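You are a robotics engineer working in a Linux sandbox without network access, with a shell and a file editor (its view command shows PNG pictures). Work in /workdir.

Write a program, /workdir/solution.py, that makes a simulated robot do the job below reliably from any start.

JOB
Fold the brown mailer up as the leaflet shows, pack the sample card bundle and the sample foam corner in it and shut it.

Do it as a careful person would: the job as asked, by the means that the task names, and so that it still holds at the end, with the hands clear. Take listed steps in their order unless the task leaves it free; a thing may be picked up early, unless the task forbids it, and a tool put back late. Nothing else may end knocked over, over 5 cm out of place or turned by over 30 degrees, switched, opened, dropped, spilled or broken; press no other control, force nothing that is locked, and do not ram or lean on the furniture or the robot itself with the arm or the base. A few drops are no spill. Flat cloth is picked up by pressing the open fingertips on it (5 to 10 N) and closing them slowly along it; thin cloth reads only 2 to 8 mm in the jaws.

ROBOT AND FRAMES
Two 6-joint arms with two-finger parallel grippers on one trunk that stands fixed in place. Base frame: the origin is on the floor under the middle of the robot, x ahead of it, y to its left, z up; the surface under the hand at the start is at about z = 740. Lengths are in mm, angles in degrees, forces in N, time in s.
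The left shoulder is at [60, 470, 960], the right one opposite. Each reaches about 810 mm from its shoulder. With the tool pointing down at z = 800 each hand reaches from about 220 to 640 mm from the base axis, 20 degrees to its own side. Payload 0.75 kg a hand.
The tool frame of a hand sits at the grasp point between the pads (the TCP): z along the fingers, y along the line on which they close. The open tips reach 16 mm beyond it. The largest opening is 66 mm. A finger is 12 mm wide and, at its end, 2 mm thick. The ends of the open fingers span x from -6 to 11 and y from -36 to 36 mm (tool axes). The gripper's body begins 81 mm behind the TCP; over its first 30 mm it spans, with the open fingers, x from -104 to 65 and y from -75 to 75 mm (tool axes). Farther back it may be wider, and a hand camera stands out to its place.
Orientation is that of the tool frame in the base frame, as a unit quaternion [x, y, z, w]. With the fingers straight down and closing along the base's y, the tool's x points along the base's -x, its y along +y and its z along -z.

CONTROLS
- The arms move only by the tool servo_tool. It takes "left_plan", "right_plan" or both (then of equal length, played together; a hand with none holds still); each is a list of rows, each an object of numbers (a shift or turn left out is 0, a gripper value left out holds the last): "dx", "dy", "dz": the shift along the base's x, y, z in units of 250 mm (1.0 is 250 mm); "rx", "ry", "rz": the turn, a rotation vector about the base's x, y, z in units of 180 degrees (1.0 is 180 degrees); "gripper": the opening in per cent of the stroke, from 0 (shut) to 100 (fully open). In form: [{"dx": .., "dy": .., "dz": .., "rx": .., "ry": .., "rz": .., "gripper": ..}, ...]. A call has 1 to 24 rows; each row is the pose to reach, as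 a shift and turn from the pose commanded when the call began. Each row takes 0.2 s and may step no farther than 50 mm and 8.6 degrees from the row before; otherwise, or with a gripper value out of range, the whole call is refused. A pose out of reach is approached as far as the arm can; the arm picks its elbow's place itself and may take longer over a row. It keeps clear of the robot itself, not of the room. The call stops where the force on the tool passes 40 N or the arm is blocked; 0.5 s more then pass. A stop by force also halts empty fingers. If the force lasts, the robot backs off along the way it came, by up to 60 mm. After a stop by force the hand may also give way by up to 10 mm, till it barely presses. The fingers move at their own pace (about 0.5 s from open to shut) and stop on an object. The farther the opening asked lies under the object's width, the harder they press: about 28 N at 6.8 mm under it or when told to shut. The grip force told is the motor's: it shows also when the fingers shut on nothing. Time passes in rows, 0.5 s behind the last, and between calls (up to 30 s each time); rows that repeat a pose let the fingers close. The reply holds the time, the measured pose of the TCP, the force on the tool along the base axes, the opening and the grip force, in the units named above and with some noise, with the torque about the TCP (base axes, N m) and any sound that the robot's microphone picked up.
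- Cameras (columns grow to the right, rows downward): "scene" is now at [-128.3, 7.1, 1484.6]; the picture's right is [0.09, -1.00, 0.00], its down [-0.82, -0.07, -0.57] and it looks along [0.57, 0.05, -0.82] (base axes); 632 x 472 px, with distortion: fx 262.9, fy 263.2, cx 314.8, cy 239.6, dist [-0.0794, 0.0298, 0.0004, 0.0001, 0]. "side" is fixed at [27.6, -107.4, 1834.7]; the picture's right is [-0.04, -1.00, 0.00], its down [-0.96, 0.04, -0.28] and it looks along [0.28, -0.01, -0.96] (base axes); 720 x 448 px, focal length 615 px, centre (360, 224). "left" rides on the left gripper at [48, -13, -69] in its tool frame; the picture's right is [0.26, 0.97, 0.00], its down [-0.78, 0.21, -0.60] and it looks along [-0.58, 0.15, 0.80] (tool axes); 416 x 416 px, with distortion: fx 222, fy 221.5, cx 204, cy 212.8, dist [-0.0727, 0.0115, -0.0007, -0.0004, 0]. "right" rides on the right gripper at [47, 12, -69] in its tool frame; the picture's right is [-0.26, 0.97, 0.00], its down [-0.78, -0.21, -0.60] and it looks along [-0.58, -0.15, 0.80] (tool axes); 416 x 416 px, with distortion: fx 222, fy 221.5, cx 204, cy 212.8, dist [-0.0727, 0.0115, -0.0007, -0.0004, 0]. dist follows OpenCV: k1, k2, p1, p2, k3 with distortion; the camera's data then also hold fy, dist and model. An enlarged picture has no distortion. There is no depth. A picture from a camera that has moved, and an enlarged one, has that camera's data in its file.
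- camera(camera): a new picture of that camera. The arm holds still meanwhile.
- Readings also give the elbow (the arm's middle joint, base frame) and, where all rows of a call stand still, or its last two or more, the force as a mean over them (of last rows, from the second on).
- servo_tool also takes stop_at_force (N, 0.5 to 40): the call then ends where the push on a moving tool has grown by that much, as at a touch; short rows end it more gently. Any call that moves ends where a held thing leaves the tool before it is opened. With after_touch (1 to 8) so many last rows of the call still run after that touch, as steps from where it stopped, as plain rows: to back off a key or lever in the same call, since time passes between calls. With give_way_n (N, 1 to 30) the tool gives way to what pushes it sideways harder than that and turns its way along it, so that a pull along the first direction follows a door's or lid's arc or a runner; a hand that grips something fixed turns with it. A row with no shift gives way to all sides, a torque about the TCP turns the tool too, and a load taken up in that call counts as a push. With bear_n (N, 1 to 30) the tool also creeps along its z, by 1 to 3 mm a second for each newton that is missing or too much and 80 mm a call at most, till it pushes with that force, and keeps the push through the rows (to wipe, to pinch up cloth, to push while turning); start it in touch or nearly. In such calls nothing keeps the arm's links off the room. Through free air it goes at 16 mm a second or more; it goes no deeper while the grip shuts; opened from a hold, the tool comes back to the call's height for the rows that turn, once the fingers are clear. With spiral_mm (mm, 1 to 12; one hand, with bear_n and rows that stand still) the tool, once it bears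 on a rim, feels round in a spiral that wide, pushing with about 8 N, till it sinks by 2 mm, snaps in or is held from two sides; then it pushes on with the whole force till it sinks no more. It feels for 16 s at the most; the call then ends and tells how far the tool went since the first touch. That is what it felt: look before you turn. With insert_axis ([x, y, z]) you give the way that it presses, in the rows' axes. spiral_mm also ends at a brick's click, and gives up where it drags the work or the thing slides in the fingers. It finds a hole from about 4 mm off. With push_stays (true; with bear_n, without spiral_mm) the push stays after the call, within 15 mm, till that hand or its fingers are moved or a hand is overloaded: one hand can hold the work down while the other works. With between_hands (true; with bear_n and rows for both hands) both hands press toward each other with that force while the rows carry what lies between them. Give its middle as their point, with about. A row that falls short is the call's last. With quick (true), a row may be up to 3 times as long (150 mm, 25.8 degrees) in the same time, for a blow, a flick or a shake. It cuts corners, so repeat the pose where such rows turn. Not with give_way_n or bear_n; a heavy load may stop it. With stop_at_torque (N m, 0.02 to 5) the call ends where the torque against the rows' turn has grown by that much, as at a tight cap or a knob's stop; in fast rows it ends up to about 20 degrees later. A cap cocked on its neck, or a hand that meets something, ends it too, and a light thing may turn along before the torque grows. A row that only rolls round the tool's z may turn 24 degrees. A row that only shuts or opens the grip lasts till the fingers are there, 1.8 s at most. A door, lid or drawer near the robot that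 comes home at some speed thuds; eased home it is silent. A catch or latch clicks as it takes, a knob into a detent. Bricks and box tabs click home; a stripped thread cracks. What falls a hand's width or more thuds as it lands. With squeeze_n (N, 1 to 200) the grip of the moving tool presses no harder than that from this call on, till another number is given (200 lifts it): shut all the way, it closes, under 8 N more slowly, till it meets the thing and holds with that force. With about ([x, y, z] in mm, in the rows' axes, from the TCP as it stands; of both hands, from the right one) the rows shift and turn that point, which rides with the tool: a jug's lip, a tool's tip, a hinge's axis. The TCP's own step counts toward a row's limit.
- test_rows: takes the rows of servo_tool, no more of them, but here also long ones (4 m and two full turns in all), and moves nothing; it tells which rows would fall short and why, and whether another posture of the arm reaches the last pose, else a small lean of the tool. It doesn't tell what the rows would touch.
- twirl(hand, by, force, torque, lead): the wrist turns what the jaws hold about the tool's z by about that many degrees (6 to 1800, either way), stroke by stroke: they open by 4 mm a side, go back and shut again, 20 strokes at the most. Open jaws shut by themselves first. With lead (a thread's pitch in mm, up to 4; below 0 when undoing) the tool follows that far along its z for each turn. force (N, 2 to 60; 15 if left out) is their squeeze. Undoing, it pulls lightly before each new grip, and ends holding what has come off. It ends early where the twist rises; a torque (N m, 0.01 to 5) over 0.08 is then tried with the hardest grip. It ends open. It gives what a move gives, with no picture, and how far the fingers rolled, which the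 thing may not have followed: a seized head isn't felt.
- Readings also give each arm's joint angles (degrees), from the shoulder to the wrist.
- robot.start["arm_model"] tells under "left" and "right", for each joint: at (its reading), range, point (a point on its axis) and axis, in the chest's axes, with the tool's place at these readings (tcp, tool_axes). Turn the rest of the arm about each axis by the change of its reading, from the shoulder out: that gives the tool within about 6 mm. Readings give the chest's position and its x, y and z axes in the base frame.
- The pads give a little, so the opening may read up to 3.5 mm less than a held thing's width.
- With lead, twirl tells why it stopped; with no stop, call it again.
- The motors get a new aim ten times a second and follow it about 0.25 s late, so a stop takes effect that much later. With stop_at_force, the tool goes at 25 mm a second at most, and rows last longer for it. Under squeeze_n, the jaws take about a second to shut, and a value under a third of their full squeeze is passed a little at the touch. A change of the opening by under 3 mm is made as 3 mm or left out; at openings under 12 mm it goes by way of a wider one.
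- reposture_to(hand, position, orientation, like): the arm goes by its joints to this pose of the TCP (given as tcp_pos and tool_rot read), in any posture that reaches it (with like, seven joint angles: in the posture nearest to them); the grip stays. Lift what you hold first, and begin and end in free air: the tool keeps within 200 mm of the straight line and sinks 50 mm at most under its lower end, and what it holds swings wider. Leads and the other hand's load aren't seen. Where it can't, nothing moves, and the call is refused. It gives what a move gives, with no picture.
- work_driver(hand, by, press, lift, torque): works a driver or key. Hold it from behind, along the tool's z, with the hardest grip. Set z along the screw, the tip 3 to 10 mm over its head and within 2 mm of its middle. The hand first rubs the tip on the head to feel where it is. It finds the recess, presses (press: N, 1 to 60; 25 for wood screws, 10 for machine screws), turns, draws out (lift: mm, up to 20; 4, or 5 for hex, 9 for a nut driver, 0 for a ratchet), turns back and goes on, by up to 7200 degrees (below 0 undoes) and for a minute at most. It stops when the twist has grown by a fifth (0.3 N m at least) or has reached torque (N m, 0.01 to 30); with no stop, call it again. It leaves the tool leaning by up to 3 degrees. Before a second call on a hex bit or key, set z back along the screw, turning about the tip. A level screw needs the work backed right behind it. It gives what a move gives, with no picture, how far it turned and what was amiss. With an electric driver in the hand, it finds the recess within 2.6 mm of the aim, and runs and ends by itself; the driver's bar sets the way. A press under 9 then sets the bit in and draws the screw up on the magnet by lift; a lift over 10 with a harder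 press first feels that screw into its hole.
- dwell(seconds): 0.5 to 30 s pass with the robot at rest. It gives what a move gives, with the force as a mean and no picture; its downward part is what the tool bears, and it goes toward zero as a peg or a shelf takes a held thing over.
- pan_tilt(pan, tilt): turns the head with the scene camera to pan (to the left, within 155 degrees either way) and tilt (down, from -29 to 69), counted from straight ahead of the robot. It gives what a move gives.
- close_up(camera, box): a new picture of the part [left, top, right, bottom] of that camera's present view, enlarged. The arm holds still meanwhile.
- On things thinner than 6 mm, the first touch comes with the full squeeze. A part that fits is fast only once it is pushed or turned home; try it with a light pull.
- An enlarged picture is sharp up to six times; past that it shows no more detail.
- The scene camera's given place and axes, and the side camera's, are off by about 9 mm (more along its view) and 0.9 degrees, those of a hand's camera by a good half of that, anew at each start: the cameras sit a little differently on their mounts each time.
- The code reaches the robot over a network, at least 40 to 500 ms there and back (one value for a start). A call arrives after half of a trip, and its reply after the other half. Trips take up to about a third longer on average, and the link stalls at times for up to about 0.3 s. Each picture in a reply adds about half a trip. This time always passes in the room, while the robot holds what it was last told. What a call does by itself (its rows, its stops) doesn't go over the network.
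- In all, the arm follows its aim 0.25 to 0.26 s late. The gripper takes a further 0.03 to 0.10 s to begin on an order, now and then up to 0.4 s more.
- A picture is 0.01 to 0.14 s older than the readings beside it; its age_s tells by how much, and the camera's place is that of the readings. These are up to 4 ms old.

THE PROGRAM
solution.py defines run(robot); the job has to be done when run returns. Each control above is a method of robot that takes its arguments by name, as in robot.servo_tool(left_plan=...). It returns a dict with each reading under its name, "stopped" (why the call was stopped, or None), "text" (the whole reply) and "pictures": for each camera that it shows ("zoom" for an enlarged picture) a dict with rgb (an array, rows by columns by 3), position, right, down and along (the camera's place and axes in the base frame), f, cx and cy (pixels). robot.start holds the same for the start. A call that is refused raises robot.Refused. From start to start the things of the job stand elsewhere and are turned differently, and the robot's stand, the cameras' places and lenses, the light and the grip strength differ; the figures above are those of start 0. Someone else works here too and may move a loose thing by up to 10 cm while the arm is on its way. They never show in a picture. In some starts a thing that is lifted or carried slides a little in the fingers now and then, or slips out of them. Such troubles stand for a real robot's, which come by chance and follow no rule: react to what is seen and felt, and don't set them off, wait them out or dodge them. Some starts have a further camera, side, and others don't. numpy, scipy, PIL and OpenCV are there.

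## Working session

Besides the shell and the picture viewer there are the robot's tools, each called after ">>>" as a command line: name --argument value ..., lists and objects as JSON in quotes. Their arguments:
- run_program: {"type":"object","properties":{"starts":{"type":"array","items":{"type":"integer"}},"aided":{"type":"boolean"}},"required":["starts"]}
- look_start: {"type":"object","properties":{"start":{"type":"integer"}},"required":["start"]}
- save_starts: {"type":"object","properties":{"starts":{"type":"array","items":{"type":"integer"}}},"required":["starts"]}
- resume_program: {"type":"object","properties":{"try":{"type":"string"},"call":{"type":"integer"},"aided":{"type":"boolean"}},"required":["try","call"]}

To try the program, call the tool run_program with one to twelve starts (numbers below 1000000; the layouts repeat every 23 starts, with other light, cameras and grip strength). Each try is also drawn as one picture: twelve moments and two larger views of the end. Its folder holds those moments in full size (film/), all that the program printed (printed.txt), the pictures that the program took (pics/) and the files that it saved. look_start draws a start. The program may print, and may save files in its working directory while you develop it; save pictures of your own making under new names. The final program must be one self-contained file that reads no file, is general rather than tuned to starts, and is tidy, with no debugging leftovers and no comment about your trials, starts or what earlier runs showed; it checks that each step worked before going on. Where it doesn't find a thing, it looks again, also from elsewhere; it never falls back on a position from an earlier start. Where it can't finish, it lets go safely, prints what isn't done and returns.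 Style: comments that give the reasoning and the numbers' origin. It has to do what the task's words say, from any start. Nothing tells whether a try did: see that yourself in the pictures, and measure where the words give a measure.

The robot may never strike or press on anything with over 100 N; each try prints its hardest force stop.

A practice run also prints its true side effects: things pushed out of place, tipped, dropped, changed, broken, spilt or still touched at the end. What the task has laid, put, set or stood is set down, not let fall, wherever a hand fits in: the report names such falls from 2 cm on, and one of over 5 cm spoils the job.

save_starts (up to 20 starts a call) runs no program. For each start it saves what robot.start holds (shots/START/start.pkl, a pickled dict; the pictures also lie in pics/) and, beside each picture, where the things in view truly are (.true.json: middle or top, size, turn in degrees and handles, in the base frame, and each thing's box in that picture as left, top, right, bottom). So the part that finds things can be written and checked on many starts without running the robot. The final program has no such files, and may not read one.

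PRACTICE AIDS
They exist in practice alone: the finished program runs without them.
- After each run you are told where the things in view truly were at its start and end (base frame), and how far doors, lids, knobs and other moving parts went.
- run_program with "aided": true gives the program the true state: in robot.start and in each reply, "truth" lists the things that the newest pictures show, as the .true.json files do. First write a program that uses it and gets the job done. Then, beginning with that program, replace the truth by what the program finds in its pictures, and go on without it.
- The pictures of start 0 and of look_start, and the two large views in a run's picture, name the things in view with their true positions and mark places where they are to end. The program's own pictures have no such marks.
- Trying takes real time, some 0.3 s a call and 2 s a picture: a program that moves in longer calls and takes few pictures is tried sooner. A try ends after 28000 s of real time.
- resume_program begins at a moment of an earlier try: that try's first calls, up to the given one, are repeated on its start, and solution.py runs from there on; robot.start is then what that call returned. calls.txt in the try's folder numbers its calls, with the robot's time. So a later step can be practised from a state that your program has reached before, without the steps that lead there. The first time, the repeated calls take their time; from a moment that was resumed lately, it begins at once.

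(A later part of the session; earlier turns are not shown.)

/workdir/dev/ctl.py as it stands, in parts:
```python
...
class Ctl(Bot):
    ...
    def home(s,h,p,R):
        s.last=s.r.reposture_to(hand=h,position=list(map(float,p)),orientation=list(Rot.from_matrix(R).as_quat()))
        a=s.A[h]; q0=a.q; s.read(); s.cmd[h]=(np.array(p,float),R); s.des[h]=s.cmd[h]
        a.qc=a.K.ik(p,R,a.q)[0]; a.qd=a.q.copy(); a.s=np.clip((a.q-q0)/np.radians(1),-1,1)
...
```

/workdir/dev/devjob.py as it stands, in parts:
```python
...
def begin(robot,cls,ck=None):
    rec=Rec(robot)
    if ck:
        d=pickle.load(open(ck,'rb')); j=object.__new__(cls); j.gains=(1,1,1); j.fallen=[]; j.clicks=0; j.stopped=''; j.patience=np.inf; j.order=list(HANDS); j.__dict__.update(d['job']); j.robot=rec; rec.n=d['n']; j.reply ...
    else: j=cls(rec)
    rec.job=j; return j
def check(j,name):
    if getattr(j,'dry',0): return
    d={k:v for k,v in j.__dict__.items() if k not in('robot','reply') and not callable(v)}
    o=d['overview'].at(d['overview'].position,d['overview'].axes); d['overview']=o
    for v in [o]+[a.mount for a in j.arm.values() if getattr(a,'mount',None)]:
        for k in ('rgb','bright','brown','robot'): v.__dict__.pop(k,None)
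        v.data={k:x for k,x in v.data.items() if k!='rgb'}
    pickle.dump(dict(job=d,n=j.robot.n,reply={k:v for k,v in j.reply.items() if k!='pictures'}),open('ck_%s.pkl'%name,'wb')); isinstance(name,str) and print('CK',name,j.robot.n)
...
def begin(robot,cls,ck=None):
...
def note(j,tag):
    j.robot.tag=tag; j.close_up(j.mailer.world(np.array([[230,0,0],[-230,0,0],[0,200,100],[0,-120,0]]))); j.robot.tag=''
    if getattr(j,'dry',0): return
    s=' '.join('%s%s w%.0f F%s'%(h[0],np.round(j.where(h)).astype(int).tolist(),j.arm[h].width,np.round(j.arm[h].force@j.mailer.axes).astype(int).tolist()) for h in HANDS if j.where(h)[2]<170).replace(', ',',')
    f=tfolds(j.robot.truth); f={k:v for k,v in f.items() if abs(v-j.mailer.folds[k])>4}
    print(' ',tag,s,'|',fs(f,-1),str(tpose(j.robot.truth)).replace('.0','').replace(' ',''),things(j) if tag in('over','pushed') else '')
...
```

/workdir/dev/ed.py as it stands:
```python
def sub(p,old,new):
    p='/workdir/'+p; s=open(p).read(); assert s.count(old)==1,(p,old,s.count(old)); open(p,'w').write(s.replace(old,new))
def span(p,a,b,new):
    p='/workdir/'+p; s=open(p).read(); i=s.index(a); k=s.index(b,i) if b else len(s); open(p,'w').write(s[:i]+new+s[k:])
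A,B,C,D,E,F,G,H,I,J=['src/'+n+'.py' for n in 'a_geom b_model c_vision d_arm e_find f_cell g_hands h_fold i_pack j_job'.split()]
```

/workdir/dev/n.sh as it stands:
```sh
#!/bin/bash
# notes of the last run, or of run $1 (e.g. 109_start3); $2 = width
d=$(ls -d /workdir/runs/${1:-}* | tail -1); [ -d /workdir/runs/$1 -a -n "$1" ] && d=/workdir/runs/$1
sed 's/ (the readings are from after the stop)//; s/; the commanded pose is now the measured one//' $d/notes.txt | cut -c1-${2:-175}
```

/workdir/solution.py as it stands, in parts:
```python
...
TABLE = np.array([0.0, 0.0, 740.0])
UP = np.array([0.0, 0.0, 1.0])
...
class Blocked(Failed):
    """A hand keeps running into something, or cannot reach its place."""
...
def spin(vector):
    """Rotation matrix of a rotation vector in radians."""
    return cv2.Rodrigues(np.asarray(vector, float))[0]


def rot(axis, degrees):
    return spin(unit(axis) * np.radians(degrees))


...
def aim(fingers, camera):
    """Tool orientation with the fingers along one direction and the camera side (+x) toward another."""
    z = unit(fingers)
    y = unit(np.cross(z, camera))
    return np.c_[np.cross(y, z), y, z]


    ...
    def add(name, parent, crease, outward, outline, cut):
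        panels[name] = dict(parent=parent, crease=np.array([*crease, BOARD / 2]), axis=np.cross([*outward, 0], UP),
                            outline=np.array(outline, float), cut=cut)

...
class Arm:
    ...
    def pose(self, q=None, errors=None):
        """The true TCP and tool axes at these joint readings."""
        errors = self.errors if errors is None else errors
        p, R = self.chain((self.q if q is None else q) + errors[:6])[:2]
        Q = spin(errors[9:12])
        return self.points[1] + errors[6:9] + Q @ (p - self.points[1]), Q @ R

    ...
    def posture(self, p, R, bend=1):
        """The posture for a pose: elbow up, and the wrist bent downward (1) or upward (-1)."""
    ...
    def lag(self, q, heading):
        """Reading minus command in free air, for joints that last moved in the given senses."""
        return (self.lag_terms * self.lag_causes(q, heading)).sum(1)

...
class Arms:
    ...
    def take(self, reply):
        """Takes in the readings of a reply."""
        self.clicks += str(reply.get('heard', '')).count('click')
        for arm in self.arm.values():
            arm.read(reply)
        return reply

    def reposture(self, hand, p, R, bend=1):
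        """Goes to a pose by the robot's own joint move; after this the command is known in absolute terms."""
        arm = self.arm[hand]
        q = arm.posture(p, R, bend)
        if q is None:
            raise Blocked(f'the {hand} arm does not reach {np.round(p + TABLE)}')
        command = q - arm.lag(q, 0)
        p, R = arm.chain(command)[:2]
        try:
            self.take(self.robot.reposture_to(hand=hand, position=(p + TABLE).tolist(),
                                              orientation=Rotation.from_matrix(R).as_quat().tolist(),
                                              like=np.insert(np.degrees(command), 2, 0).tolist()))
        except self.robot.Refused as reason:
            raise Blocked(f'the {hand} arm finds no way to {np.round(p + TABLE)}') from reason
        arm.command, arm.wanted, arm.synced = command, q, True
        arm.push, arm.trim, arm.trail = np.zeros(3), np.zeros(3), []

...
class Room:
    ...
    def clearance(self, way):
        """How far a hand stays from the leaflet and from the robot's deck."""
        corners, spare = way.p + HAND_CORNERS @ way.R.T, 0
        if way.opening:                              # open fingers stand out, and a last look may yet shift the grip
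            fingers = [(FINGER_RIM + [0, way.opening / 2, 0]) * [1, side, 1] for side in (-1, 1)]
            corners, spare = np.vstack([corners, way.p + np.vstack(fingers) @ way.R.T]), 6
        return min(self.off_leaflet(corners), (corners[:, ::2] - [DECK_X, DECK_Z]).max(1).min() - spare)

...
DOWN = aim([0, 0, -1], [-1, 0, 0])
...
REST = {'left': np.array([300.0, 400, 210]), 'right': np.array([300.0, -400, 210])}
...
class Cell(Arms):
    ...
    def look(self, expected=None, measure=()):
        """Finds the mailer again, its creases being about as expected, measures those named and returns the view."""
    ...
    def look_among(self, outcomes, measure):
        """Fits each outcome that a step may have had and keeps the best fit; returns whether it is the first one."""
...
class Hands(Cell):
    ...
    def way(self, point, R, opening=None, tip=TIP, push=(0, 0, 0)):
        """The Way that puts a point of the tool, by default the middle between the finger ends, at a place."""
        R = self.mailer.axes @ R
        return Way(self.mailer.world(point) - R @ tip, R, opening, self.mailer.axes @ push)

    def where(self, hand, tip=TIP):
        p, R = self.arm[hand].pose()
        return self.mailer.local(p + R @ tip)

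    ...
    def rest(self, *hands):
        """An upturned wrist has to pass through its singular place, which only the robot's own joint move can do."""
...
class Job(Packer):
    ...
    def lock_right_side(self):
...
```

```bash
cd /workdir; for r in 143_start824 144_start824 143_start823 143_start827; do echo $r $(head -1 runs/$r/calls.txt) $(tail -1 runs/$r/calls.txt); done; grep -v -E "servo_tool$|close_up$|camera$|dwell$|reposture_to$" runs/143_start824/calls.txt | head; ls runs/144_start824/*.pkl | xargs -n1 basename | tr '\n' ' '; sed -n 1,150p src/d_arm.py
```

```text
143_start824 1 2.4 s reposture_to 572 1089.6 s servo_tool
144_start824 1 2.3 s reposture_to 573 1030.6 s close_up
143_start823 1 1.9 s reposture_to 751 1484.3 s servo_tool
143_start827 1 2.3 s reposture_to 761 1394.1 s servo_tool
ck_107.pkl ck_124.pkl ck_138.pkl ck_157.pkl ck_187.pkl ck_197.pkl ck_207.pkl ck_220.pkl ck_234.pkl ck_250.pkl ck_278.pkl ck_305.pkl ck_332.pkl ck_342.pkl ck_352.pkl ck_373.pkl ck_395.pkl ck_405.pkl ck_428.pkl ck_429.pkl ck_470.pkl ck_473.pkl ck_476.pkl ck_482.pkl ck_490.pkl ck_500.pkl ck_562.pkl ck_563.pkl ck_564.pkl ck_565.pkl ck_573.pkl ck_71.pkl ck_85.pkl ck_96.pkl ck_back.pkl ck_cal.pkl ck_ears.pkl ck_front.pkl ck_left.pkl ck_right.pkl ck_space.pkl log.pkl moves.pkl # ---------------------------------------------------------------- the arms
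JOINTS = [0, 1, 3, 4, 5, 6]          # the third of the seven readings is a fixed joint
OPEN = 66.0                          # the largest opening
TIP = np.array([2.5, 0.0, 16.0])     # middle between the finger ends, in the tool frame
# The soft joints as measured on this kind of arm: degrees of give for each N m, and the usual size of three causes of
# lag with how much they vary: a constant, a sag for each N m of gravity, and friction. The lag is refined on the way.
GIVE = np.radians([0.75, 0.26, 0.27, 0.7, 0.55, 0.7])
USUAL_LAG = np.radians([[0, 0, 0.25], [0.35, 0.09, 0.6], [0, 0.19, 0.55], [0, 0.4, 0.23], [0, 0.3, 0.25], [0, 0, 0.38]])
LAG_SPREAD = np.radians([0.3, 0.05, 0.12])
LAG_NOISE = np.radians(0.25)


class Way:
    """A pose of the TCP to pass through, the opening (None keeps it) and the force to exert there."""

    def __init__(self, p, R, opening=None, push=(0, 0, 0)):
        self.p, self.R, self.opening, self.push = np.asarray(p, float), R, opening, np.asarray(push, float)


class Arm:
    """One arm's kinematics, the errors of its readings, and how its soft joints lag behind their command."""

    def __init__(self, hand, start):
        model, chest = start['arm_model'][hand], np.array(start['chest position']) - TABLE
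        self.hand = hand
        self.rest = np.radians(np.array(model['at'])[JOINTS])
        self.limits = np.radians(np.array(model['range'])[JOINTS])
        self.points = np.array(model['point'])[JOINTS] + chest
        self.axes = np.array([unit(a) for a in np.array(model['axis'])[JOINTS]])
        self.tcp = np.array(model['tcp']) + chest
        self.tool = Rotation.from_matrix(np.array(model['tool_axes']).T).as_matrix()
        self.errors = np.zeros(18)       # joint zeros; shift and turn of the arm's foot; the same of its camera
        self.mount = None                # the camera in the tool frame, once it is calibrated
        self.lag_terms, self.lag_doubt = USUAL_LAG.copy(), np.array([np.diag(LAG_SPREAD ** 2)] * 6)
        self.read(start)
        self.wanted, self.command = self.q, self.q
        self.heading = np.zeros(6)       # the sense in which each joint last moved, from -1 to 1
        self.synced = False              # whether the command is known absolutely, not just from a reading
        self.opening, self.push = OPEN, np.zeros(3)
        self.trim = np.zeros(3)          # a local correction of the aim
        self.trail = []                  # the commands and openings since the hand was last in free air

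    def read(self, reply):
        self.q = np.radians(np.array(reply[self.hand + '_joint angles'])[JOINTS])
        self.force = np.array(reply[self.hand + '_force'])
        self.width = reply[self.hand + '_gripper_width']

    def chain(self, q):
        """TCP, tool axes, joint places and joint axes as the robot itself reckons them."""
        R, t, points, axes = np.eye(3), np.zeros(3), [], []
        for point, axis, angle in zip(self.points, self.axes, q - self.rest):
            points.append(R @ point + t)
            axes.append(R @ axis)
            Q = spin(axis * angle)
            R, t = R @ Q, t + R @ (point - Q @ point)
        return R @ self.tcp + t, R @ self.tool, np.array(points), np.array(axes)

    def pose(self, q=None, errors=None):
        """The true TCP and tool axes at these joint readings."""
        errors = self.errors if errors is None else errors
        p, R = self.chain((self.q if q is None else q) + errors[:6])[:2]
        Q = spin(errors[9:12])
        return self.points[1] + errors[6:9] + Q @ (p - self.points[1]), Q @ R

    def solve(self, p, R, q, limited=True):
        """Joint readings near q for a true pose, by damped least squares, or None where it is out of reach."""
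        for _ in range(40):
            p1, R1 = self.pose(q)
            miss = np.r_[p - p1, 200 * turn_between(R1, R)]      # 200 mm: from the wrist to the TCP
            if np.abs(miss).max() < 0.05:
                return q if not limited or ((q > self.limits[:, 0]) & (q < self.limits[:, 1])).all() else None
            tcp, _, points, axes = self.chain(q + self.errors[:6])
            J = np.r_[np.cross(axes, tcp - points).T, 200 * axes.T]
            step = np.linalg.solve(J.T @ J + 4 * np.eye(6), J.T @ miss)
            q = q + step * min(1, 0.4 / np.abs(step).max())
        return None

    def posture(self, p, R, bend=1):
        """The posture for a pose: elbow up, and the wrist bent downward (1) or upward (-1)."""
        away = p - self.points[0]
        waist = np.arctan2(away[1], away[0]) * np.sign(self.axes[0, 2])
        q = self.solve(p, R, np.r_[waist, np.radians([10, 100, 0, 70, 0])], limited=False)
        if q is None:
            return None
        if wrap(q[4], 2 * np.pi) * bend < 0:
            q = q * [1, 1, 1, 1, -1, 1] + [0, 0, 0, np.pi, 0, np.pi]
        return self.solve(p, R, wrap(q, 2 * np.pi))

    def load(self, q):
        """Gravity's torque on the joints, from rough link masses (kg); only its change with posture matters."""
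        p, R, points, axes = self.chain(q)
        masses = ((0.8, 1, 0.3 * points[1] + 0.7 * points[2]), (0.55, 2, 0.4 * points[2] + 0.6 * points[3]),
                  (0.4, 3, 0.4 * points[3] + 0.6 * points[4]), (0.85, 5, p - 110 * R[:, 2]))
        torque = np.zeros(6)
        for mass, last, centre in masses:
            torque[:last + 1] += mass * (axes * np.cross(centre - points, [0, 0, -0.00981])).sum(1)[:last + 1]
        return torque

    def lag_causes(self, q, heading):
        """What the lag terms multiply; the shoulder's friction grows with its load."""
        load = self.load(q)
        return np.c_[np.ones(6), load, -heading * np.array([1, 0.08 + 0.142 * abs(load[1]), 1, 1, 1, 1])]

    def lag(self, q, heading):
        """Reading minus command in free air, for joints that last moved in the given senses."""
        return (self.lag_terms * self.lag_causes(q, heading)).sum(1)

    def learn(self, joints):
        """Refines the lag terms of these joints with the lag now read (a Kalman update)."""
        causes = self.lag_causes(self.q, self.heading)
        surprise = self.q - self.command - self.lag(self.q, self.heading)
        for k in np.flatnonzero(joints):
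            gain = self.lag_doubt[k] @ causes[k] / (causes[k] @ self.lag_doubt[k] @ causes[k] + LAG_NOISE ** 2)
            self.lag_terms[k] += gain * np.clip(surprise[k], -3 * LAG_NOISE, 3 * LAG_NOISE)
            self.lag_doubt[k] -= np.outer(gain, causes[k] @ self.lag_doubt[k])

    def lead(self, q, push):
        """How far the joints must be commanded beyond q for the fingertips to exert a force."""
        p, R, points, axes = self.chain(q)
        return GIVE * (np.cross(axes, p + R @ TIP - points) @ push) / 1000

    def push_lost(self):
        """The robot may end a hard push without a word: the hand is still in its place but reads next to no force."""
        hard, slack = np.linalg.norm(self.push) > 18, self.force @ -self.push < 0.3 * self.push @ self.push
        return hard and slack and np.linalg.norm(self.pose()[0] - self.pose(self.wanted)[0]) < 12


def between(pose0, pose1, step, turn, least=1):
    """Evenly spaced poses after pose0 up to pose1, at most step mm and turn degrees apart."""
    (p0, R0), (p1, R1) = pose0, pose1
    v = turn_between(R0, R1)
    n = int(max(1, least, np.ceil(np.linalg.norm(p1 - p0) / step), np.ceil(np.degrees(np.linalg.norm(v)) / turn)))
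    return [(p0 + (p1 - p0) * i / n, spin(v * i / n) @ R0) for i in range(1, n + 1)]


class Arms:
    """Moves both arms along true poses; each joint is commanded ahead by its sag and friction."""

    def __init__(self, robot):
        self.robot = robot
        self.arm = {hand: Arm(hand, robot.start) for hand in HANDS}
        self.clicks = 0                  # how many have been heard
        self.stopped = ''                # why the last move ended early
        self.patience = np.inf           # how many more stops the present step may meet
        self.order = list(HANDS)         # the hand that moved last comes first

    def take(self, reply):
        """Takes in the readings of a reply."""
        self.clicks += str(reply.get('heard', '')).count('click')
        for arm in self.arm.values():
```

```bash
cd /workdir; cat >> dev/r1.py <<'EOF'
def t7(robot, ck):
    j = begin(robot, Job, '/workdir/runs/%s/ck_%s.pkl' % tuple(ck.split(':'))); j.cheat = False; j.take(robot.start)
    for h, a in j.arm.items():
        a.wanted = a.q; a.command = a.q - a.lag(a.q, 0); print(h, np.degrees(a.q).round(), j.where(h).round(), a.width, a.force)
    j.note('now'); hand, other, s = 'right', 'left', 1
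    middle = j.where(hand); lean, turn = np.radians([70, 35])
    fingers = [s * np.sin(lean) * np.cos(turn), np.sin(lean) * np.sin(turn), -np.cos(lean)]
    R = rot(fingers, 12 * s) @ aim(fingers, -UP)
    at = lambda back, lift: j.way([middle[0] + 7 * s, middle[1] - 48, 75 + lift] - back * R[:, 2], R, 0)
    for back, lift in ((120, 30), (120, 50), (150, 50), (120, 80), (180, 80)):
        w = at(back, lift); q = j.arm[other].posture(w.p, w.R, -1); print(back, lift, None if q is None else np.degrees(q).round())
        try: j.reposture(other, w.p, w.R, -1); print('ok'); break
        except Blocked as e: print(e, '|', e.__cause__)
EOF
printf "import sys; sys.path.insert(0,'/workdir/dev')\nfrom r1 import *\ndef run(robot): t7(robot,'144_start824:429')\n" > solution.py
```

```text
(no output)
```

>>> resume_program --try "143_start824" --call 405 --aided true

```text
start 824: the program ran to its end; ended at 792 s after 2 calls; force stops 0; side effects: sample box right side is still touched; sample box right inner is still touched; picture: runs/145_start824/film.png
truly, at the start (base frame, mm): brown mailer middle [312.0, -130.0, 741.0], turned -77.0 degrees; sample card bundle middle [450.0, 192.0, 748.0], turned -41.0 degrees; brown mailer inside top [316.0, -129.0, 743.0], turned -77.0 degrees; sample foam corner middle [393.0, -464.0, 748.0], turned -72.0 degrees; brown mailer left outer wall middle [284.0, -8.0, 741.0], turned to -0.0 degrees (shut 90.0, open 0.0); brown mailer left wall top middle [276.0, 26.0, 741.0], turned to 0.0 degrees (shut 90.0, open 0.0); brown mailer left inner wall middle [269.0, 59.0, 741.0], turned to 0.0 degrees (shut 90.0, open 0.0); brown mailer left back ear middle [371.0, 1.0, 741.0], turned to 0.0 degrees (shut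 90.0, open 0.0); brown mailer left front ear middle [202.0, -37.0, 741.0], turned to -0.0 degrees (shut 90.0, open 0.0); brown mailer back wall middle [398.0, -111.0, 741.0], turned to -0.0 degrees (shut 90.0, open 0.0); brown mailer front wall middle [226.0, -150.0, 741.0], turned to 0.0 degrees (shut 90.0, open 0.0); brown mailer left lid wing middle [459.0, 11.0, 741.0], turned to 0.0 degrees (shut 90.0, open 0.0); brown mailer lid middle [482.0, -92.0, 741.0], turned to -0.0 degrees (shut 90.0, open 0.0); brown mailer right outer wall middle [339.0, -252.0, 741.0], turned to -0.0 degrees (shut 90.0, open 0.0); brown mailer right back ear middle [422.0, -223.0, 741.0], turned to 0.0 degrees (shut 90.0, open 0.0); brown mailer right front ear middle [253.0, -262.0, 741.0], turned to -0.0 degrees (shut 90.0, open 0.0)
truly, at the end (base frame, mm): brown mailer middle [383.0, 13.0, 742.0], turned -88.0 degrees; sample card bundle middle [367.0, 406.0, 748.0], turned -29.0 degrees; brown mailer inside top [387.0, 14.0, 743.0], turned -88.0 degrees; sample foam corner middle [393.0, -464.0, 748.0], turned -72.0 degrees; brown mailer right wall top middle [386.0, -77.0, 806.0], turned to 59.0 degrees (shut 90.0, open 0.0); brown mailer right inner wall middle [386.0, -74.0, 777.0], turned to 120.5 degrees (shut 90.0, open 0.0); brown mailer right outer wall middle [386.0, -80.0, 773.0], turned to 90.4 degrees (shut 90.0, open 0.0); brown mailer right back ear middle [418.0, -76.0, 772.0], turned to 89.9 degrees (shut 90.0, open 0.0); brown mailer right front ear middle [350.0, -78.0, 775.0], turned to 90.0 degrees (shut 90.0, open 0.0); brown mailer right lid wing middle [448.0, -90.0, 860.0], turned to -1.5 degrees (shut 90.0, open 0.0); brown mailer back wall middle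 [440.0, 15.0, 773.0], turned to 88.9 degrees (shut 90.0, open 0.0); brown mailer front wall middle [322.0, 12.0, 773.0], turned to 81.8 degrees (shut 90.0, open 0.0); brown mailer lid middle [445.0, 15.0, 860.0], turned to -2.9 degrees (shut 90.0, open 0.0); brown mailer left front ear middle [345.0, 101.0, 775.0], turned to 91.6 degrees (shut 90.0, open 0.0); brown mailer tuck flap middle [450.0, 15.0, 942.0], turned to 0.1 degrees (shut 90.0, open 0.0); brown mailer left lid wing middle [436.0, 119.0, 861.0], turned to 15.1 degrees (shut 90.0, open 0.0)
truly, parts that move: brown mailer left outer wall turns from 90 (shut) to 0 (open) degrees: -0 at the start, -0 to 0.1 on the way, 0.1 at the end; brown mailer left wall top turns from 90 (shut) to 0 (open) degrees: 0 at the start, -0.8 to 0.2 on the way, 0.2 at the end; brown mailer left inner wall turns from 90 (shut) to 0 (open) degrees: 0 at the start, 0 to 55.5 on the way, 23 at the end; brown mailer left back ear turns from 90 (shut) to 0 (open) degrees: 0 at the start, -3 to 156 on the way, 79.5 at the end; brown mailer left front ear turns from 90 (shut) to 0 (open) degrees: -0 at the start, -74.6 to 172 on the way, 91.6 at the end; brown mailer back wall turns from 90 (shut) to 0 (open) degrees: -0 at the start, -0.1 to 120.9 on the way, 88.9 at the end; brown mailer front wall turns from 90 (shut) to 0 (open) degrees: 0 at the start, 0 to 160.9 on the way, 81.8 at the end; brown mailer left lid wing turns from 90 (shut) to 0 (open) degrees: 0 at the start, 0 to 48.1 on the way, 15.1 at the end
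left [  56.   27.   88.  -18.   59. -119.] [-91.  -6. 128.] 29.9 [-0.6  0.6 -1.2]
right [  54.   39.   83.  -14.   49. -118.] [90. 12. 44.] 8.6 [1.7 0.4 5.2]
  now l[-91,-6,128] w30 F[-1,-1,-1] r[90,12,44] w9 F[0,2,5] | back=89 lw=15 rbe=90 ri=123 ro=90 rt=54 [383,13,-88,0] 
120 30 [ 71.  22. 126.  21. -39. -28.]
ok
```

```bash
cd /workdir; cat >> dev/r1.py <<'EOF'
def t8(robot, ck, offsets):
    j = begin(robot, Job, '/workdir/runs/%s/ck_%s.pkl' % tuple(ck.split(':'))); j.cheat = False; j.take(robot.start)
    for h, a in j.arm.items(): a.wanted = a.q; a.command = a.q - a.lag(a.q, 0)
    hand, other, s = 'right', 'left', 1
    middle = j.where(hand); lean, turn = np.radians([70, 35]); home = j.arm[other].pose()
    fingers = [s * np.sin(lean) * np.cos(turn), np.sin(lean) * np.sin(turn), -np.cos(lean)]
    R = rot(fingers, 12 * s) @ aim(fingers, -UP)
    at = lambda back, lift: j.way([middle[0] + 7 * s, middle[1] - 48, 75 + lift] - back * R[:, 2], R, 0)
    w = at(120, 30); print(w.p, j.room.clearance(w))
    for o in offsets:
        try: j.reposture(other, w.p + o, w.R, -1); print(o, 'ok', end=' ')
        except Blocked as e: print(o, str(e.__cause__)[:230]); continue
        try: j.reposture(other, *home); print('back')
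        except Blocked as e: print('no way back', str(e.__cause__)[:200]); break
EOF
printf "import sys; sys.path.insert(0,'/workdir/dev')\nfrom r1 import *\ndef run(robot): t8(robot,'144_start824:429',[(-4,0,0),(-8,0,0),(-14,0,0),(-22,0,0),(0,0,-5),(0,0,-10),(0,0,-16),(0,-6,0),(0,-14,0),(0,6,0),(0,14,0),(8,0,0),(0,0,10),(0,0,25)])\n" > solution.py
```

```text
(no output)
```

>>> resume_program --try "143_start824" --call 405 --aided true

```text
start 824: the program ran to its end; ended at 814 s after 10 calls; force stops 0; side effects: sample box right side is still touched; sample box right inner is still touched; picture: runs/146_start824/film.png
truly, at the start (base frame, mm): brown mailer middle [312.0, -130.0, 741.0], turned -77.0 degrees; sample card bundle middle [450.0, 192.0, 748.0], turned -41.0 degrees; brown mailer inside top [316.0, -129.0, 743.0], turned -77.0 degrees; sample foam corner middle [393.0, -464.0, 748.0], turned -72.0 degrees; brown mailer left outer wall middle [284.0, -8.0, 741.0], turned to -0.0 degrees (shut 90.0, open 0.0); brown mailer left wall top middle [276.0, 26.0, 741.0], turned to 0.0 degrees (shut 90.0, open 0.0); brown mailer left inner wall middle [269.0, 59.0, 741.0], turned to 0.0 degrees (shut 90.0, open 0.0); brown mailer left back ear middle [371.0, 1.0, 741.0], turned to 0.0 degrees (shut 90.0, open 0.0); brown mailer left front ear middle [202.0, -37.0, 741.0], turned to -0.0 degrees (shut 90.0, open 0.0); brown mailer back wall middle [398.0, -111.0, 741.0], turned to -0.0 degrees (shut 90.0, open 0.0); brown mailer front wall middle [226.0, -150.0, 741.0], turned to 0.0 degrees (shut 90.0, open 0.0); brown mailer left lid wing middle [459.0, 11.0, 741.0], turned to 0.0 degrees (shut 90.0, open 0.0); brown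 mailer lid middle [482.0, -92.0, 741.0], turned to -0.0 degrees (shut 90.0, open 0.0); brown mailer right outer wall middle [339.0, -252.0, 741.0], turned to -0.0 degrees (shut 90.0, open 0.0); brown mailer right back ear middle [422.0, -223.0, 741.0], turned to 0.0 degrees (shut 90.0, open 0.0); brown mailer right front ear middle [253.0, -262.0, 741.0], turned to -0.0 degrees (shut 90.0, open 0.0)
truly, at the end (base frame, mm): brown mailer middle [383.0, 13.0, 741.0], turned -88.0 degrees; brown mailer inside top [387.0, 13.0, 743.0], turned -88.0 degrees; sample foam corner middle [393.0, -464.0, 748.0], turned -72.0 degrees; brown mailer right wall top middle [385.0, -76.0, 806.0], turned to 59.9 degrees (shut 90.0, open 0.0); brown mailer right inner wall middle [385.0, -74.0, 777.0], turned to 119.6 degrees (shut 90.0, open 0.0); brown mailer right outer wall middle [385.0, -80.0, 773.0], turned to 90.4 degrees (shut 90.0, open 0.0); brown mailer right back ear middle [418.0, -76.0, 772.0], turned to 89.9 degrees (shut 90.0, open 0.0); brown mailer right lid wing middle [448.0, -90.0, 860.0], turned to -1.5 degrees (shut 90.0, open 0.0); brown mailer back wall middle [440.0, 15.0, 773.0], turned to 88.7 degrees (shut 90.0, open 0.0); brown mailer front wall middle [322.0, 12.0, 772.0], turned to 81.8 degrees (shut 90.0, open 0.0); brown mailer lid middle [445.0, 15.0, 859.0], turned to -2.9 degrees (shut 90.0, open 0.0); brown mailer left front ear middle [345.0, 101.0, 775.0], turned to 91.6 degrees (shut 90.0, open 0.0); brown mailer tuck flap middle [451.0, 15.0, 942.0], turned to 0.1 degrees (shut 90.0, open 0.0); brown mailer left lid wing middle [436.0, 119.0, 860.0], turned to 15.1 degrees (shut 90.0, open 0.0); brown mailer left back ear middle [413.0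, 109.0, 772.0], turned to 79.5 degrees (shut 90.0, open 0.0); brown mailer left outer wall middle [380.0, 138.0, 742.0], turned to 0.1 degrees (shut 90.0, open 0.0)
truly, parts that move: brown mailer left outer wall turns from 90 (shut) to 0 (open) degrees: -0 at the start, -0 to 0.1 on the way, 0.1 at the end; brown mailer left wall top turns from 90 (shut) to 0 (open) degrees: 0 at the start, 0 to 0 on the way, 0 at the end; brown mailer left inner wall turns from 90 (shut) to 0 (open) degrees: 0 at the start, 0 to 0 on the way, 0 at the end; brown mailer left back ear turns from 90 (shut) to 0 (open) degrees: 0 at the start, 0 to 79.5 on the way, 79.5 at the end; brown mailer left front ear turns from 90 (shut) to 0 (open) degrees: -0 at the start, -0 to 91.6 on the way, 91.6 at the end; brown mailer back wall turns from 90 (shut) to 0 (open) degrees: -0 at the start, -0 to 88.9 on the way, 88.7 at the end; brown mailer front wall turns from 90 (shut) to 0 (open) degrees: 0 at the start, 0 to 81.8 on the way, 81.8 at the end; brown mailer left lid wing turns from 90 (shut) to 0 (open) degrees: 0 at the start, 0 to 15.1 on the way, 15.1 at the end
[276.1  14.2 153.8] 28.360807691979716
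(-4, 0, 0) ok back
(-8, 0, 0) ok back
(-14, 0, 0) ok back
(-22, 0, 0) ok back
(0, 0, -5) ok no way back it found no way there; nothing moved
```

```bash
cd /workdir; cat >> dev/r1.py <<'EOF'
def t9(robot, ck, n):
    j = begin(robot, Job, '/workdir/runs/%s/ck_%s.pkl' % tuple(ck.split(':'))); j.cheat = False; j.take(robot.start)
    for h, a in j.arm.items(): a.wanted = a.q; a.command = a.q - a.lag(a.q, 0)
    hand, other, s = 'right', 'left', 1
    middle = j.where(hand); lean, turn = np.radians([70, 35]); home = j.arm[other].pose()
    fingers = [s * np.sin(lean) * np.cos(turn), np.sin(lean) * np.sin(turn), -np.cos(lean)]
    R = rot(fingers, 12 * s) @ aim(fingers, -UP)
    at = lambda back, lift: j.way([middle[0] + 7 * s, middle[1] - 48, 75 + lift] - back * R[:, 2], R, 0)
    w = at(120, 30); rng = np.random.default_rng(1); why = set()
    def goto(p, R, bend):
        out = ''
        for extra in ([0, 0, 0], [0, 0, 0], [0, 0, 0], [0, 0, 25], [0, 40, 25], [0, 80, 50]):
            t = j.reply['time']
            try: j.reposture(other, p + extra, R, bend); return out + 'ok%.1f' % (j.reply['time'] - t)
            except Blocked as e: out += 'x'; why.add(str(e.__cause__))
        return out
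    for k in range(n):
        o = rng.uniform(-9, 9, 3).round(); Q = spin(np.radians(rng.uniform(-3, 3, 3)))
        a = goto(w.p + o, Q @ w.R, -1); b = goto(home[0] + rng.uniform(-5, 5, 3), home[1], 1)
        print(*o.astype(int), a, b, end=' | ')
    print(why)
EOF
printf "import sys; sys.path.insert(0,'/workdir/dev')\nfrom r1 import *\ndef run(robot): t9(robot,'144_start824:429',30)\n" > solution.py
```

```text
(no output)
```

>>> resume_program --try "143_start824" --call 405 --aided true

```text
start 824: the program ran to its end; ended at 956 s after 65 calls; force stops 0; side effects: sample box right side is still touched; sample box right inner is still touched; picture: runs/147_start824/film.png
truly, at the start (base frame, mm): brown mailer middle [312.0, -130.0, 741.0], turned -77.0 degrees; sample card bundle middle [450.0, 192.0, 748.0], turned -41.0 degrees; brown mailer inside top [316.0, -129.0, 743.0], turned -77.0 degrees; sample foam corner middle [393.0, -464.0, 748.0], turned -72.0 degrees; brown mailer left outer wall middle [284.0, -8.0, 741.0], turned to -0.0 degrees (shut 90.0, open 0.0); brown mailer left wall top middle [276.0, 26.0, 741.0], turned to 0.0 degrees (shut 90.0, open 0.0); brown mailer left inner wall middle [269.0, 59.0, 741.0], turned to 0.0 degrees (shut 90.0, open 0.0); brown mailer left back ear middle [371.0, 1.0, 741.0], turned to 0.0 degrees (shut 90.0, open 0.0); brown mailer left front ear middle [202.0, -37.0, 741.0], turned to -0.0 degrees (shut 90.0, open 0.0); brown mailer back wall middle [398.0, -111.0, 741.0], turned to -0.0 degrees (shut 90.0, open 0.0); brown mailer front wall middle [226.0, -150.0, 741.0], turned to 0.0 degrees (shut 90.0, open 0.0); brown mailer left lid wing middle [459.0, 11.0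, 741.0], turned to 0.0 degrees (shut 90.0, open 0.0); brown mailer lid middle [482.0, -92.0, 741.0], turned to -0.0 degrees (shut 90.0, open 0.0); brown mailer right outer wall middle [339.0, -252.0, 741.0], turned to -0.0 degrees (shut 90.0, open 0.0); brown mailer right back ear middle [422.0, -223.0, 741.0], turned to 0.0 degrees (shut 90.0, open 0.0); brown mailer right front ear middle [253.0, -262.0, 741.0], turned to -0.0 degrees (shut 90.0, open 0.0)
truly, at the end (base frame, mm): brown mailer middle [383.0, 12.0, 741.0], turned -88.0 degrees; sample card bundle middle [367.0, 406.0, 748.0], turned -29.0 degrees; brown mailer inside top [387.0, 12.0, 743.0], turned -88.0 degrees; sample foam corner middle [393.0, -464.0, 748.0], turned -72.0 degrees; brown mailer right wall top middle [386.0, -78.0, 806.0], turned to 60.3 degrees (shut 90.0, open 0.0); brown mailer right inner wall middle [386.0, -75.0, 777.0], turned to 119.3 degrees (shut 90.0, open 0.0); brown mailer right outer wall middle [386.0, -81.0, 773.0], turned to 90.4 degrees (shut 90.0, open 0.0); brown mailer right back ear middle [419.0, -77.0, 773.0], turned to 90.0 degrees (shut 90.0, open 0.0); brown mailer left lid wing middle [439.0, 118.0, 860.0], turned to 15.2 degrees (shut 90.0, open 0.0); brown mailer right lid wing middle [452.0, -92.0, 859.0], turned to -1.4 degrees (shut 90.0, open 0.0); brown mailer back wall middle [441.0, 13.0, 773.0], turned to 87.0 degrees (shut 90.0, open 0.0); brown mailer left front ear middle [344.0, 100.0, 775.0], turned to 91.6 degrees (shut 90.0, open 0.0); brown mailer left back ear middle [414.0, 107.0, 773.0], turned to 79.5 degrees (shut 90.0, open 0.0); brown mailer front wall middle [322.0, 10.0, 772.0], turned to 81.8 degrees (shut 90.0, open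 0.0); brown mailer lid middle [448.0, 14.0, 859.0], turned to -2.6 degrees (shut 90.0, open 0.0); brown mailer tuck flap middle [456.0, 14.0, 941.0], turned to 0.1 degrees (shut 90.0, open 0.0)
truly, parts that move: brown mailer left outer wall turns from 90 (shut) to 0 (open) degrees: -0 at the start, -0 to -0 on the way, -0 at the end; brown mailer left wall top turns from 90 (shut) to 0 (open) degrees: 0 at the start, 0 to 0 on the way, 0 at the end; brown mailer left inner wall turns from 90 (shut) to 0 (open) degrees: 0 at the start, 0 to 0 on the way, 0 at the end; brown mailer left back ear turns from 90 (shut) to 0 (open) degrees: 0 at the start, 0 to 79.5 on the way, 79.5 at the end; brown mailer left front ear turns from 90 (shut) to 0 (open) degrees: -0 at the start, -0 to 91.6 on the way, 91.6 at the end; brown mailer back wall turns from 90 (shut) to 0 (open) degrees: -0 at the start, -0 to 88.9 on the way, 87 at the end; brown mailer front wall turns from 90 (shut) to 0 (open) degrees: 0 at the start, 0 to 81.8 on the way, 81.8 at the end; brown mailer left lid wing turns from 90 (shut) to 0 (open) degrees: 0 at the start, 0 to 15.2 on the way, 15.2 at the end
0 8 -6 ok2.7 ok2.8 | -9 5 1 ok2.7 ok2.8 | -5 -4 5 xok2.9 xok3.1 | -4 -6 8 ok2.8 ok2.9 | -8 1 -1 ok2.8 ok2.8 | 0 0 5 ok2.9 ok2.8 | -6 -8 6 ok2.6 ok2.6 | 4 6 -4 ok2.8 xok2.9 | 7 -1 2 xok3.0 ok2.7 | -5 5 -5 ok2.9 ok2.8 | 3 -6 -2 ok2.9 ok2.8 | 4 3 -1 ok2.7 ok2.6 | 9 -5 -4 ok2.9 ok2.8 | -1 3 -1 ok2.7 ok2.7 | -7 -5 -4 ok2.8 ok2.8 | 5 2 8 ok2.7 ok2.7 | 0 5 -4 ok2.7 ok2.7 | 6 -7 4 ok2.7 ok2.8 | 2 3 0 xok3.0 ok2.8 | -3 3 -2 ok2.8 ok2.7 | 4 -1 -5 ok2.7 ok2.9 | 2 6 2 ok2.8 ok2.7 | -7 -5 1 ok2.7 ok2.7 | -4 5 -4 ok2.8 ok2.8 | -8 -6 3 ok2.8 ok2.7 | 4 -4 -7 ok2.8 ok3.1 | 8 5 3 ok2.6 ok2.6 | 2 -4 -4 ok2.8 ok2.8 |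 -1 3 -6 ok2.9 ok2.8 | 7 -3 -9 ok2.7 ok2.8 | {'it found no way there; nothing moved'}
```

```bash
cd /workdir/dev; cat > /tmp/e1.py <<'EOF'
from ed import *
sub(D,"""        try:
            self.take(self.robot.reposture_to(hand=hand, position=(p + TABLE).tolist(),
                                              orientation=Rotation.from_matrix(R).as_quat().tolist(),
                                              like=np.insert(np.degrees(command), 2, 0).tolist()))
        except self.robot.Refused as reason:
            raise Blocked(f'the {hand} arm finds no way to {np.round(p + TABLE)}') from reason
""","""        for _ in range(6):                           # the robot's search for a way may fail once and succeed next time
            with contextlib.suppress(self.robot.Refused):
                self.take(self.robot.reposture_to(hand=hand, position=(p + TABLE).tolist(),
                                                  orientation=Rotation.from_matrix(R).as_quat().tolist(),
                                                  like=np.insert(np.degrees(command), 2, 0).tolist()))
                break
        else:
            raise Blocked(f'the {hand} arm finds no way to {np.round(p + TABLE)}')
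""")
EOF
PYTHONPATH=.:$PYTHONPATH python3 /tmp/e1.py; cd ..; for p in 815:738 817:686 818:710 819:729 820:714 821:743 822:705 823:751 825:760 826:746 827:761; do s=${p%:*}; echo -n "$s refused $(( ${p#*:} - $(tail -1 runs/143_start$s/calls.txt | cut -d' ' -f1) )); "; done; echo
cat >> dev/r1.py <<'EOF'
def adopt(robot, ck):
    """dev: takes over a resumed try with the calibration of another try of the same start; the hands must be at rest."""
    j = begin(robot, Job, '/workdir/runs/%s/ck_%s.pkl' % tuple(ck.split(':'))); j.cheat = False; j.take(robot.start)
    for h, a in j.arm.items():
        a.wanted = a.q; a.command = a.q - a.lag(a.q, 0); a.push = np.zeros(3); a.trail = []; j.reposture(h, REST[h], DOWN)
    sys.stdout = open('notes.txt', 'w', buffering=1)
    return j
def t10(robot, ck):
    out = sys.stdout; j = adopt(robot, ck)
    try:
        back = min(j.mailer.folds['back'] + 8, 90); outer, top, inner = 'right outer', 'right top', 'right inner'
        upright = dict.fromkeys((outer, top, inner, 'front', 'back', 'right front ear', 'right back ear'), 90)
        sprung = [{outer: 50, top: 39, inner: 71, 'back': back}, {outer: 50, top: 2, inner: 64, 'back': back}]
        j.look_among([upright, {}] + sprung, ['right wing']); j.look({}, [outer, 'back']); check(j, 'roof')
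        j.lock_right_side(); print('LOCKED', file=out)
    except Failed as e: print('FAILED', e, file=out)
    finally: sys.stdout = out; end(j)
EOF
printf "import sys; sys.path.insert(0,'/workdir/dev')\nfrom r1 import *\ndef run(robot): t10(robot,'144_start824:429')\n" > solution.py
```

```text
815 refused 0; 817 refused 0; 818 refused 0; 819 refused 0; 820 refused 0; 821 refused 0; 822 refused 0; 823 refused 0; 825 refused 0; 826 refused 0; 827 refused 0; 
```

>>> resume_program --try "143_start824" --call 412 --aided true

```text
start 824: the program ran to its end; ended at 1024 s after 126 calls; force stops 1, the hardest at 40 N; side effects: none; picture: runs/148_start824/film.png
truly, at the start (base frame, mm): brown mailer middle [312.0, -130.0, 741.0], turned -77.0 degrees; sample card bundle middle [450.0, 192.0, 748.0], turned -41.0 degrees; brown mailer inside top [316.0, -129.0, 743.0], turned -77.0 degrees; sample foam corner middle [393.0, -464.0, 748.0], turned -72.0 degrees; brown mailer left outer wall middle [284.0, -8.0, 741.0], turned to -0.0 degrees (shut 90.0, open 0.0); brown mailer left wall top middle [276.0, 26.0, 741.0], turned to 0.0 degrees (shut 90.0, open 0.0); brown mailer left inner wall middle [269.0, 59.0, 741.0], turned to 0.0 degrees (shut 90.0, open 0.0); brown mailer left back ear middle [371.0, 1.0, 741.0], turned to 0.0 degrees (shut 90.0, open 0.0); brown mailer left front ear middle [202.0, -37.0, 741.0], turned to -0.0 degrees (shut 90.0, open 0.0); brown mailer back wall middle [398.0, -111.0, 741.0], turned to -0.0 degrees (shut 90.0, open 0.0); brown mailer front wall middle [226.0, -150.0, 741.0], turned to 0.0 degrees (shut 90.0, open 0.0); brown mailer left lid wing middle [459.0, 11.0, 741.0], turned to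 0.0 degrees (shut 90.0, open 0.0); brown mailer lid middle [482.0, -92.0, 741.0], turned to -0.0 degrees (shut 90.0, open 0.0); brown mailer right outer wall middle [339.0, -252.0, 741.0], turned to -0.0 degrees (shut 90.0, open 0.0); brown mailer right back ear middle [422.0, -223.0, 741.0], turned to 0.0 degrees (shut 90.0, open 0.0); brown mailer right front ear middle [253.0, -262.0, 741.0], turned to -0.0 degrees (shut 90.0, open 0.0)
truly, at the end (base frame, mm): brown mailer middle [390.0, 14.0, 742.0], turned -89.0 degrees; sample card bundle middle [367.0, 406.0, 748.0], turned -29.0 degrees; brown mailer inside top [394.0, 14.0, 743.0], turned -89.0 degrees; sample foam corner middle [393.0, -464.0, 748.0], turned -72.0 degrees; brown mailer left inner wall middle [387.0, 206.0, 754.0], turned to 22.9 degrees (shut 90.0, open 0.0); brown mailer left wall top middle [387.0, 174.0, 742.0], turned to 0.7 degrees (shut 90.0, open 0.0); brown mailer left lid wing middle [447.0, 120.0, 860.0], turned to 15.2 degrees (shut 90.0, open 0.0); brown mailer left outer wall middle [388.0, 139.0, 742.0], turned to 0.0 degrees (shut 90.0, open 0.0); brown mailer left front ear middle [356.0, 103.0, 773.0], turned to 91.4 degrees (shut 90.0, open 0.0); brown mailer right lid wing middle [457.0, -90.0, 859.0], turned to -1.4 degrees (shut 90.0, open 0.0); brown mailer left back ear middle [422.0, 109.0, 773.0], turned to 79.5 degrees (shut 90.0, open 0.0); brown mailer right wall top middle [391.0, -76.0, 804.0], turned to 95.0 degrees (shut 90.0, open 0.0); brown mailer right outer wall middle [391.0, -79.0, 773.0], turned to 89.6 degrees (shut 90.0, open 0.0); mailer leaflet middle [669.0, -423.0, 873.0], turned -94.0 degrees; brown mailer right inner wall middle [391.0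, -73.0, 773.0], turned to 85.4 degrees (shut 90.0, open 0.0); brown mailer tuck flap middle [463.0, 15.0, 941.0], turned to 0.1 degrees (shut 90.0, open 0.0)
truly, parts that move: brown mailer left outer wall turns from 90 (shut) to 0 (open) degrees: -0 at the start, -0 to 0.7 on the way, 0 at the end; brown mailer left wall top turns from 90 (shut) to 0 (open) degrees: 0 at the start, 0 to 0.9 on the way, 0.7 at the end; brown mailer left inner wall turns from 90 (shut) to 0 (open) degrees: 0 at the start, 0 to 23 on the way, 22.9 at the end; brown mailer left back ear turns from 90 (shut) to 0 (open) degrees: 0 at the start, 0 to 90.7 on the way, 79.5 at the end; brown mailer left front ear turns from 90 (shut) to 0 (open) degrees: -0 at the start, -0 to 91.6 on the way, 91.4 at the end; brown mailer back wall turns from 90 (shut) to 0 (open) degrees: -0 at the start, -0 to 92.4 on the way, 87.1 at the end; brown mailer front wall turns from 90 (shut) to 0 (open) degrees: 0 at the start, 0 to 88 on the way, 88 at the end; brown mailer left lid wing turns from 90 (shut) to 0 (open) degrees: 0 at the start, 0 to 15.3 on the way, 15.2 at the end
LOCKED
```

```bash
cd /workdir; cp /tmp/solution_143.py solution.py; dev/n.sh 148_start824 200 | head -100
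```

```text
#432 look 382 4 -89 (-1 -5 -1 t0) rw=-5/nan ~ rt=90/33 ri=90/72 ro=90/50 rbe=90/70
#433 look 382 4 -89 (-1 -5 -1 t0) rw=-3/nan ~ rt=0/33 ri=17/72 rbe=81/70
#434 look 382 4 -89 (-1 -5 -1 t0) rw=-4/nan ~ rbe=81/70
#435 look 382 5 -89 (-1 -4 -1 t0) rw=-3/nan ~ rt=2/33 rbe=81/70
    misfits 42.56 46.75 0.06 2.73
#436 look 382 4 -89 (-1 -5 -1 t0) ro=49/50 back=53/nan ~ rbe=81/70
CK roof 436
#437 look 382 4 -89 (-1 -5 -1 t0) back=52/nan ~ rbe=81/70
  gripped l[-90,45,35] w2 F[1,1,4] | flap=0 lbe=90 lw=15 rbe=70 rfe=89 [384,9,-88,0] 
  clamped l[-92,22,17] w2 F[0,0,25] | back=92 flap=0 lbe=89 lw=10 lid=-14 rbe=88 rfe=89 [382,9,-87,0] 
  roll 74 l[-92,22,17] w2 F[1,2,22] r[86,12,64] w59 F[9,-6,6] | back=92 lbe=89 lw=10 rbe=89 rfe=89 ri=117 ro=70 rt=-20 [382,9,-87,0] 
  roll 61 l[-92,22,17] w2 F[0,1,22] r[80,12,53] w58 F[7,-4,6] | back=92 lbe=89 lw=10 rbe=89 ri=118 ro=75 rt=-5 [382,9,-87,0] 
  roll 89 l[-91,22,17] w2 F[2,2,21] r[77,9,50] w58 F[-9,6,5] | back=92 lbe=89 lw=10 rbe=89 ri=116 ro=80 rt=-2 [380,8,-87,0] 
STOP 454 stopped in row 2 (left hand): the force on the tool passed its limit at 40 N
#469 look 374 20 -91 (-0 -5 -0 t0) rw=92/nan ~ rt=90/-1 ri=90/72 ro=90/51 rbe=90/80
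#472 look 374 19 -91 (-0 -6 -0 t0) rw=19/nan ~ rt=39/-1
#473 look 374 18 -91 (-0 -7 -0 t0) rw=19/nan ~ rt=39/-1
#476 look 374 21 -92 (-0 -4 -1 t0) rw=14/nan 
    misfits 140.5 4.35 4.0 1.93
#477 look 374 20 -92 (-0 -5 -1 t0) ro=51/51 back=52/nan 
#478 look 374 20 -92 (-0 -5 -1 t0) back=53/nan 
    drag (-125, -15, 5) (30, 15, 5)
#488 look 385 16 -90 (-0 -6 +0 t0)  
    drag (-125, -15, 5) (30, 15, 5)
#498 look 391 14 -89 (-1 -6 -0 t0)  ~ rbe=81/72
  gripped l[-90,44,37] w2 F[2,0,7] | flap=0 lbe=91 lw=15 rbe=72 [392,19,-89,0] 
  clamped l[-91,22,18] w2 F[2,0,25] | back=92 flap=0 lbe=89 lw=11 lid=-13 rbe=88 [392,18,-88,0] 
  roll 74 l[-91,22,17] w2 F[1,2,23] r[82,11,63] w41 F[3,-2,0] | back=92 lbe=89 lw=11 rbe=89 ri=88 ro=86 rt=9 rw=-1 [392,18,-88,0] 
  roll 61 l[-92,22,17] w2 F[1,1,24] r[79,14,51] w38 F[2,-2,3] | back=92 lbe=89 lw=12 rbe=90 ri=108 ro=89 rt=14 rw=-2 [392,18,-88,0] 
  roll 89 l[-91,22,17] w2 F[2,1,22] r[88,12,46] w13 F[-3,4,4] | back=92 lbe=89 lw=12 rbe=90 rfe=90 ri=132 ro=90 rt=32 rw=-2 [392,18,-88,0] 
  over l[97,-37,83] w0 F[-2,-1,1] r[92,11,43] w8 F[1,1,7] | back=91 flap=0 rbe=90 ri=120 ro=90 rt=59 rw=-1 [391,17,-89,0]  c[-392, -20, 8] yaw60 t0 f[478, -3, 8] yaw17 t0
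HEARD 526 click, click
  eased l[97,-35,73] w0.0 F[0,0,28] r[92,10,39] w9.5 F[-3,2,2] g2 | 90.1 81.3 99.1 foot u86.9 z0.3 b87 f88 [392,17,-89,0]
  opened l[97,-35,73] w0.0 F[-1,-1,29] r[89,13,48] w20.5 F[0,0,-2] g0 | 90.3 81.5 98.9 foot u86.9 z0.3 b87 f88 [392,17,-89,0]
#538 look 391 12 -89 (-1 -5 -0 t0) rw=5/-1 ~ rt=90/80
#541 look 369 42 -100 (-23 +25 -11 t0) rw=84/-1 ~ rt=2/80 ro=51/90 ri=64/99
#544 look 391 13 -90 (-1 -4 -1 t0) rw=8/-1 ~ rt=39/80 ro=50/90 ri=71/99
#547 look 391 12 -90 (-1 -5 -1 t0) rw=5/-1 ~ rt=2/80 ro=50/90 ri=64/99
    misfits 0.04 158.04 41.68 39.93
#555 look 389 9 -89 (-1 -5 -0 t0)  
```

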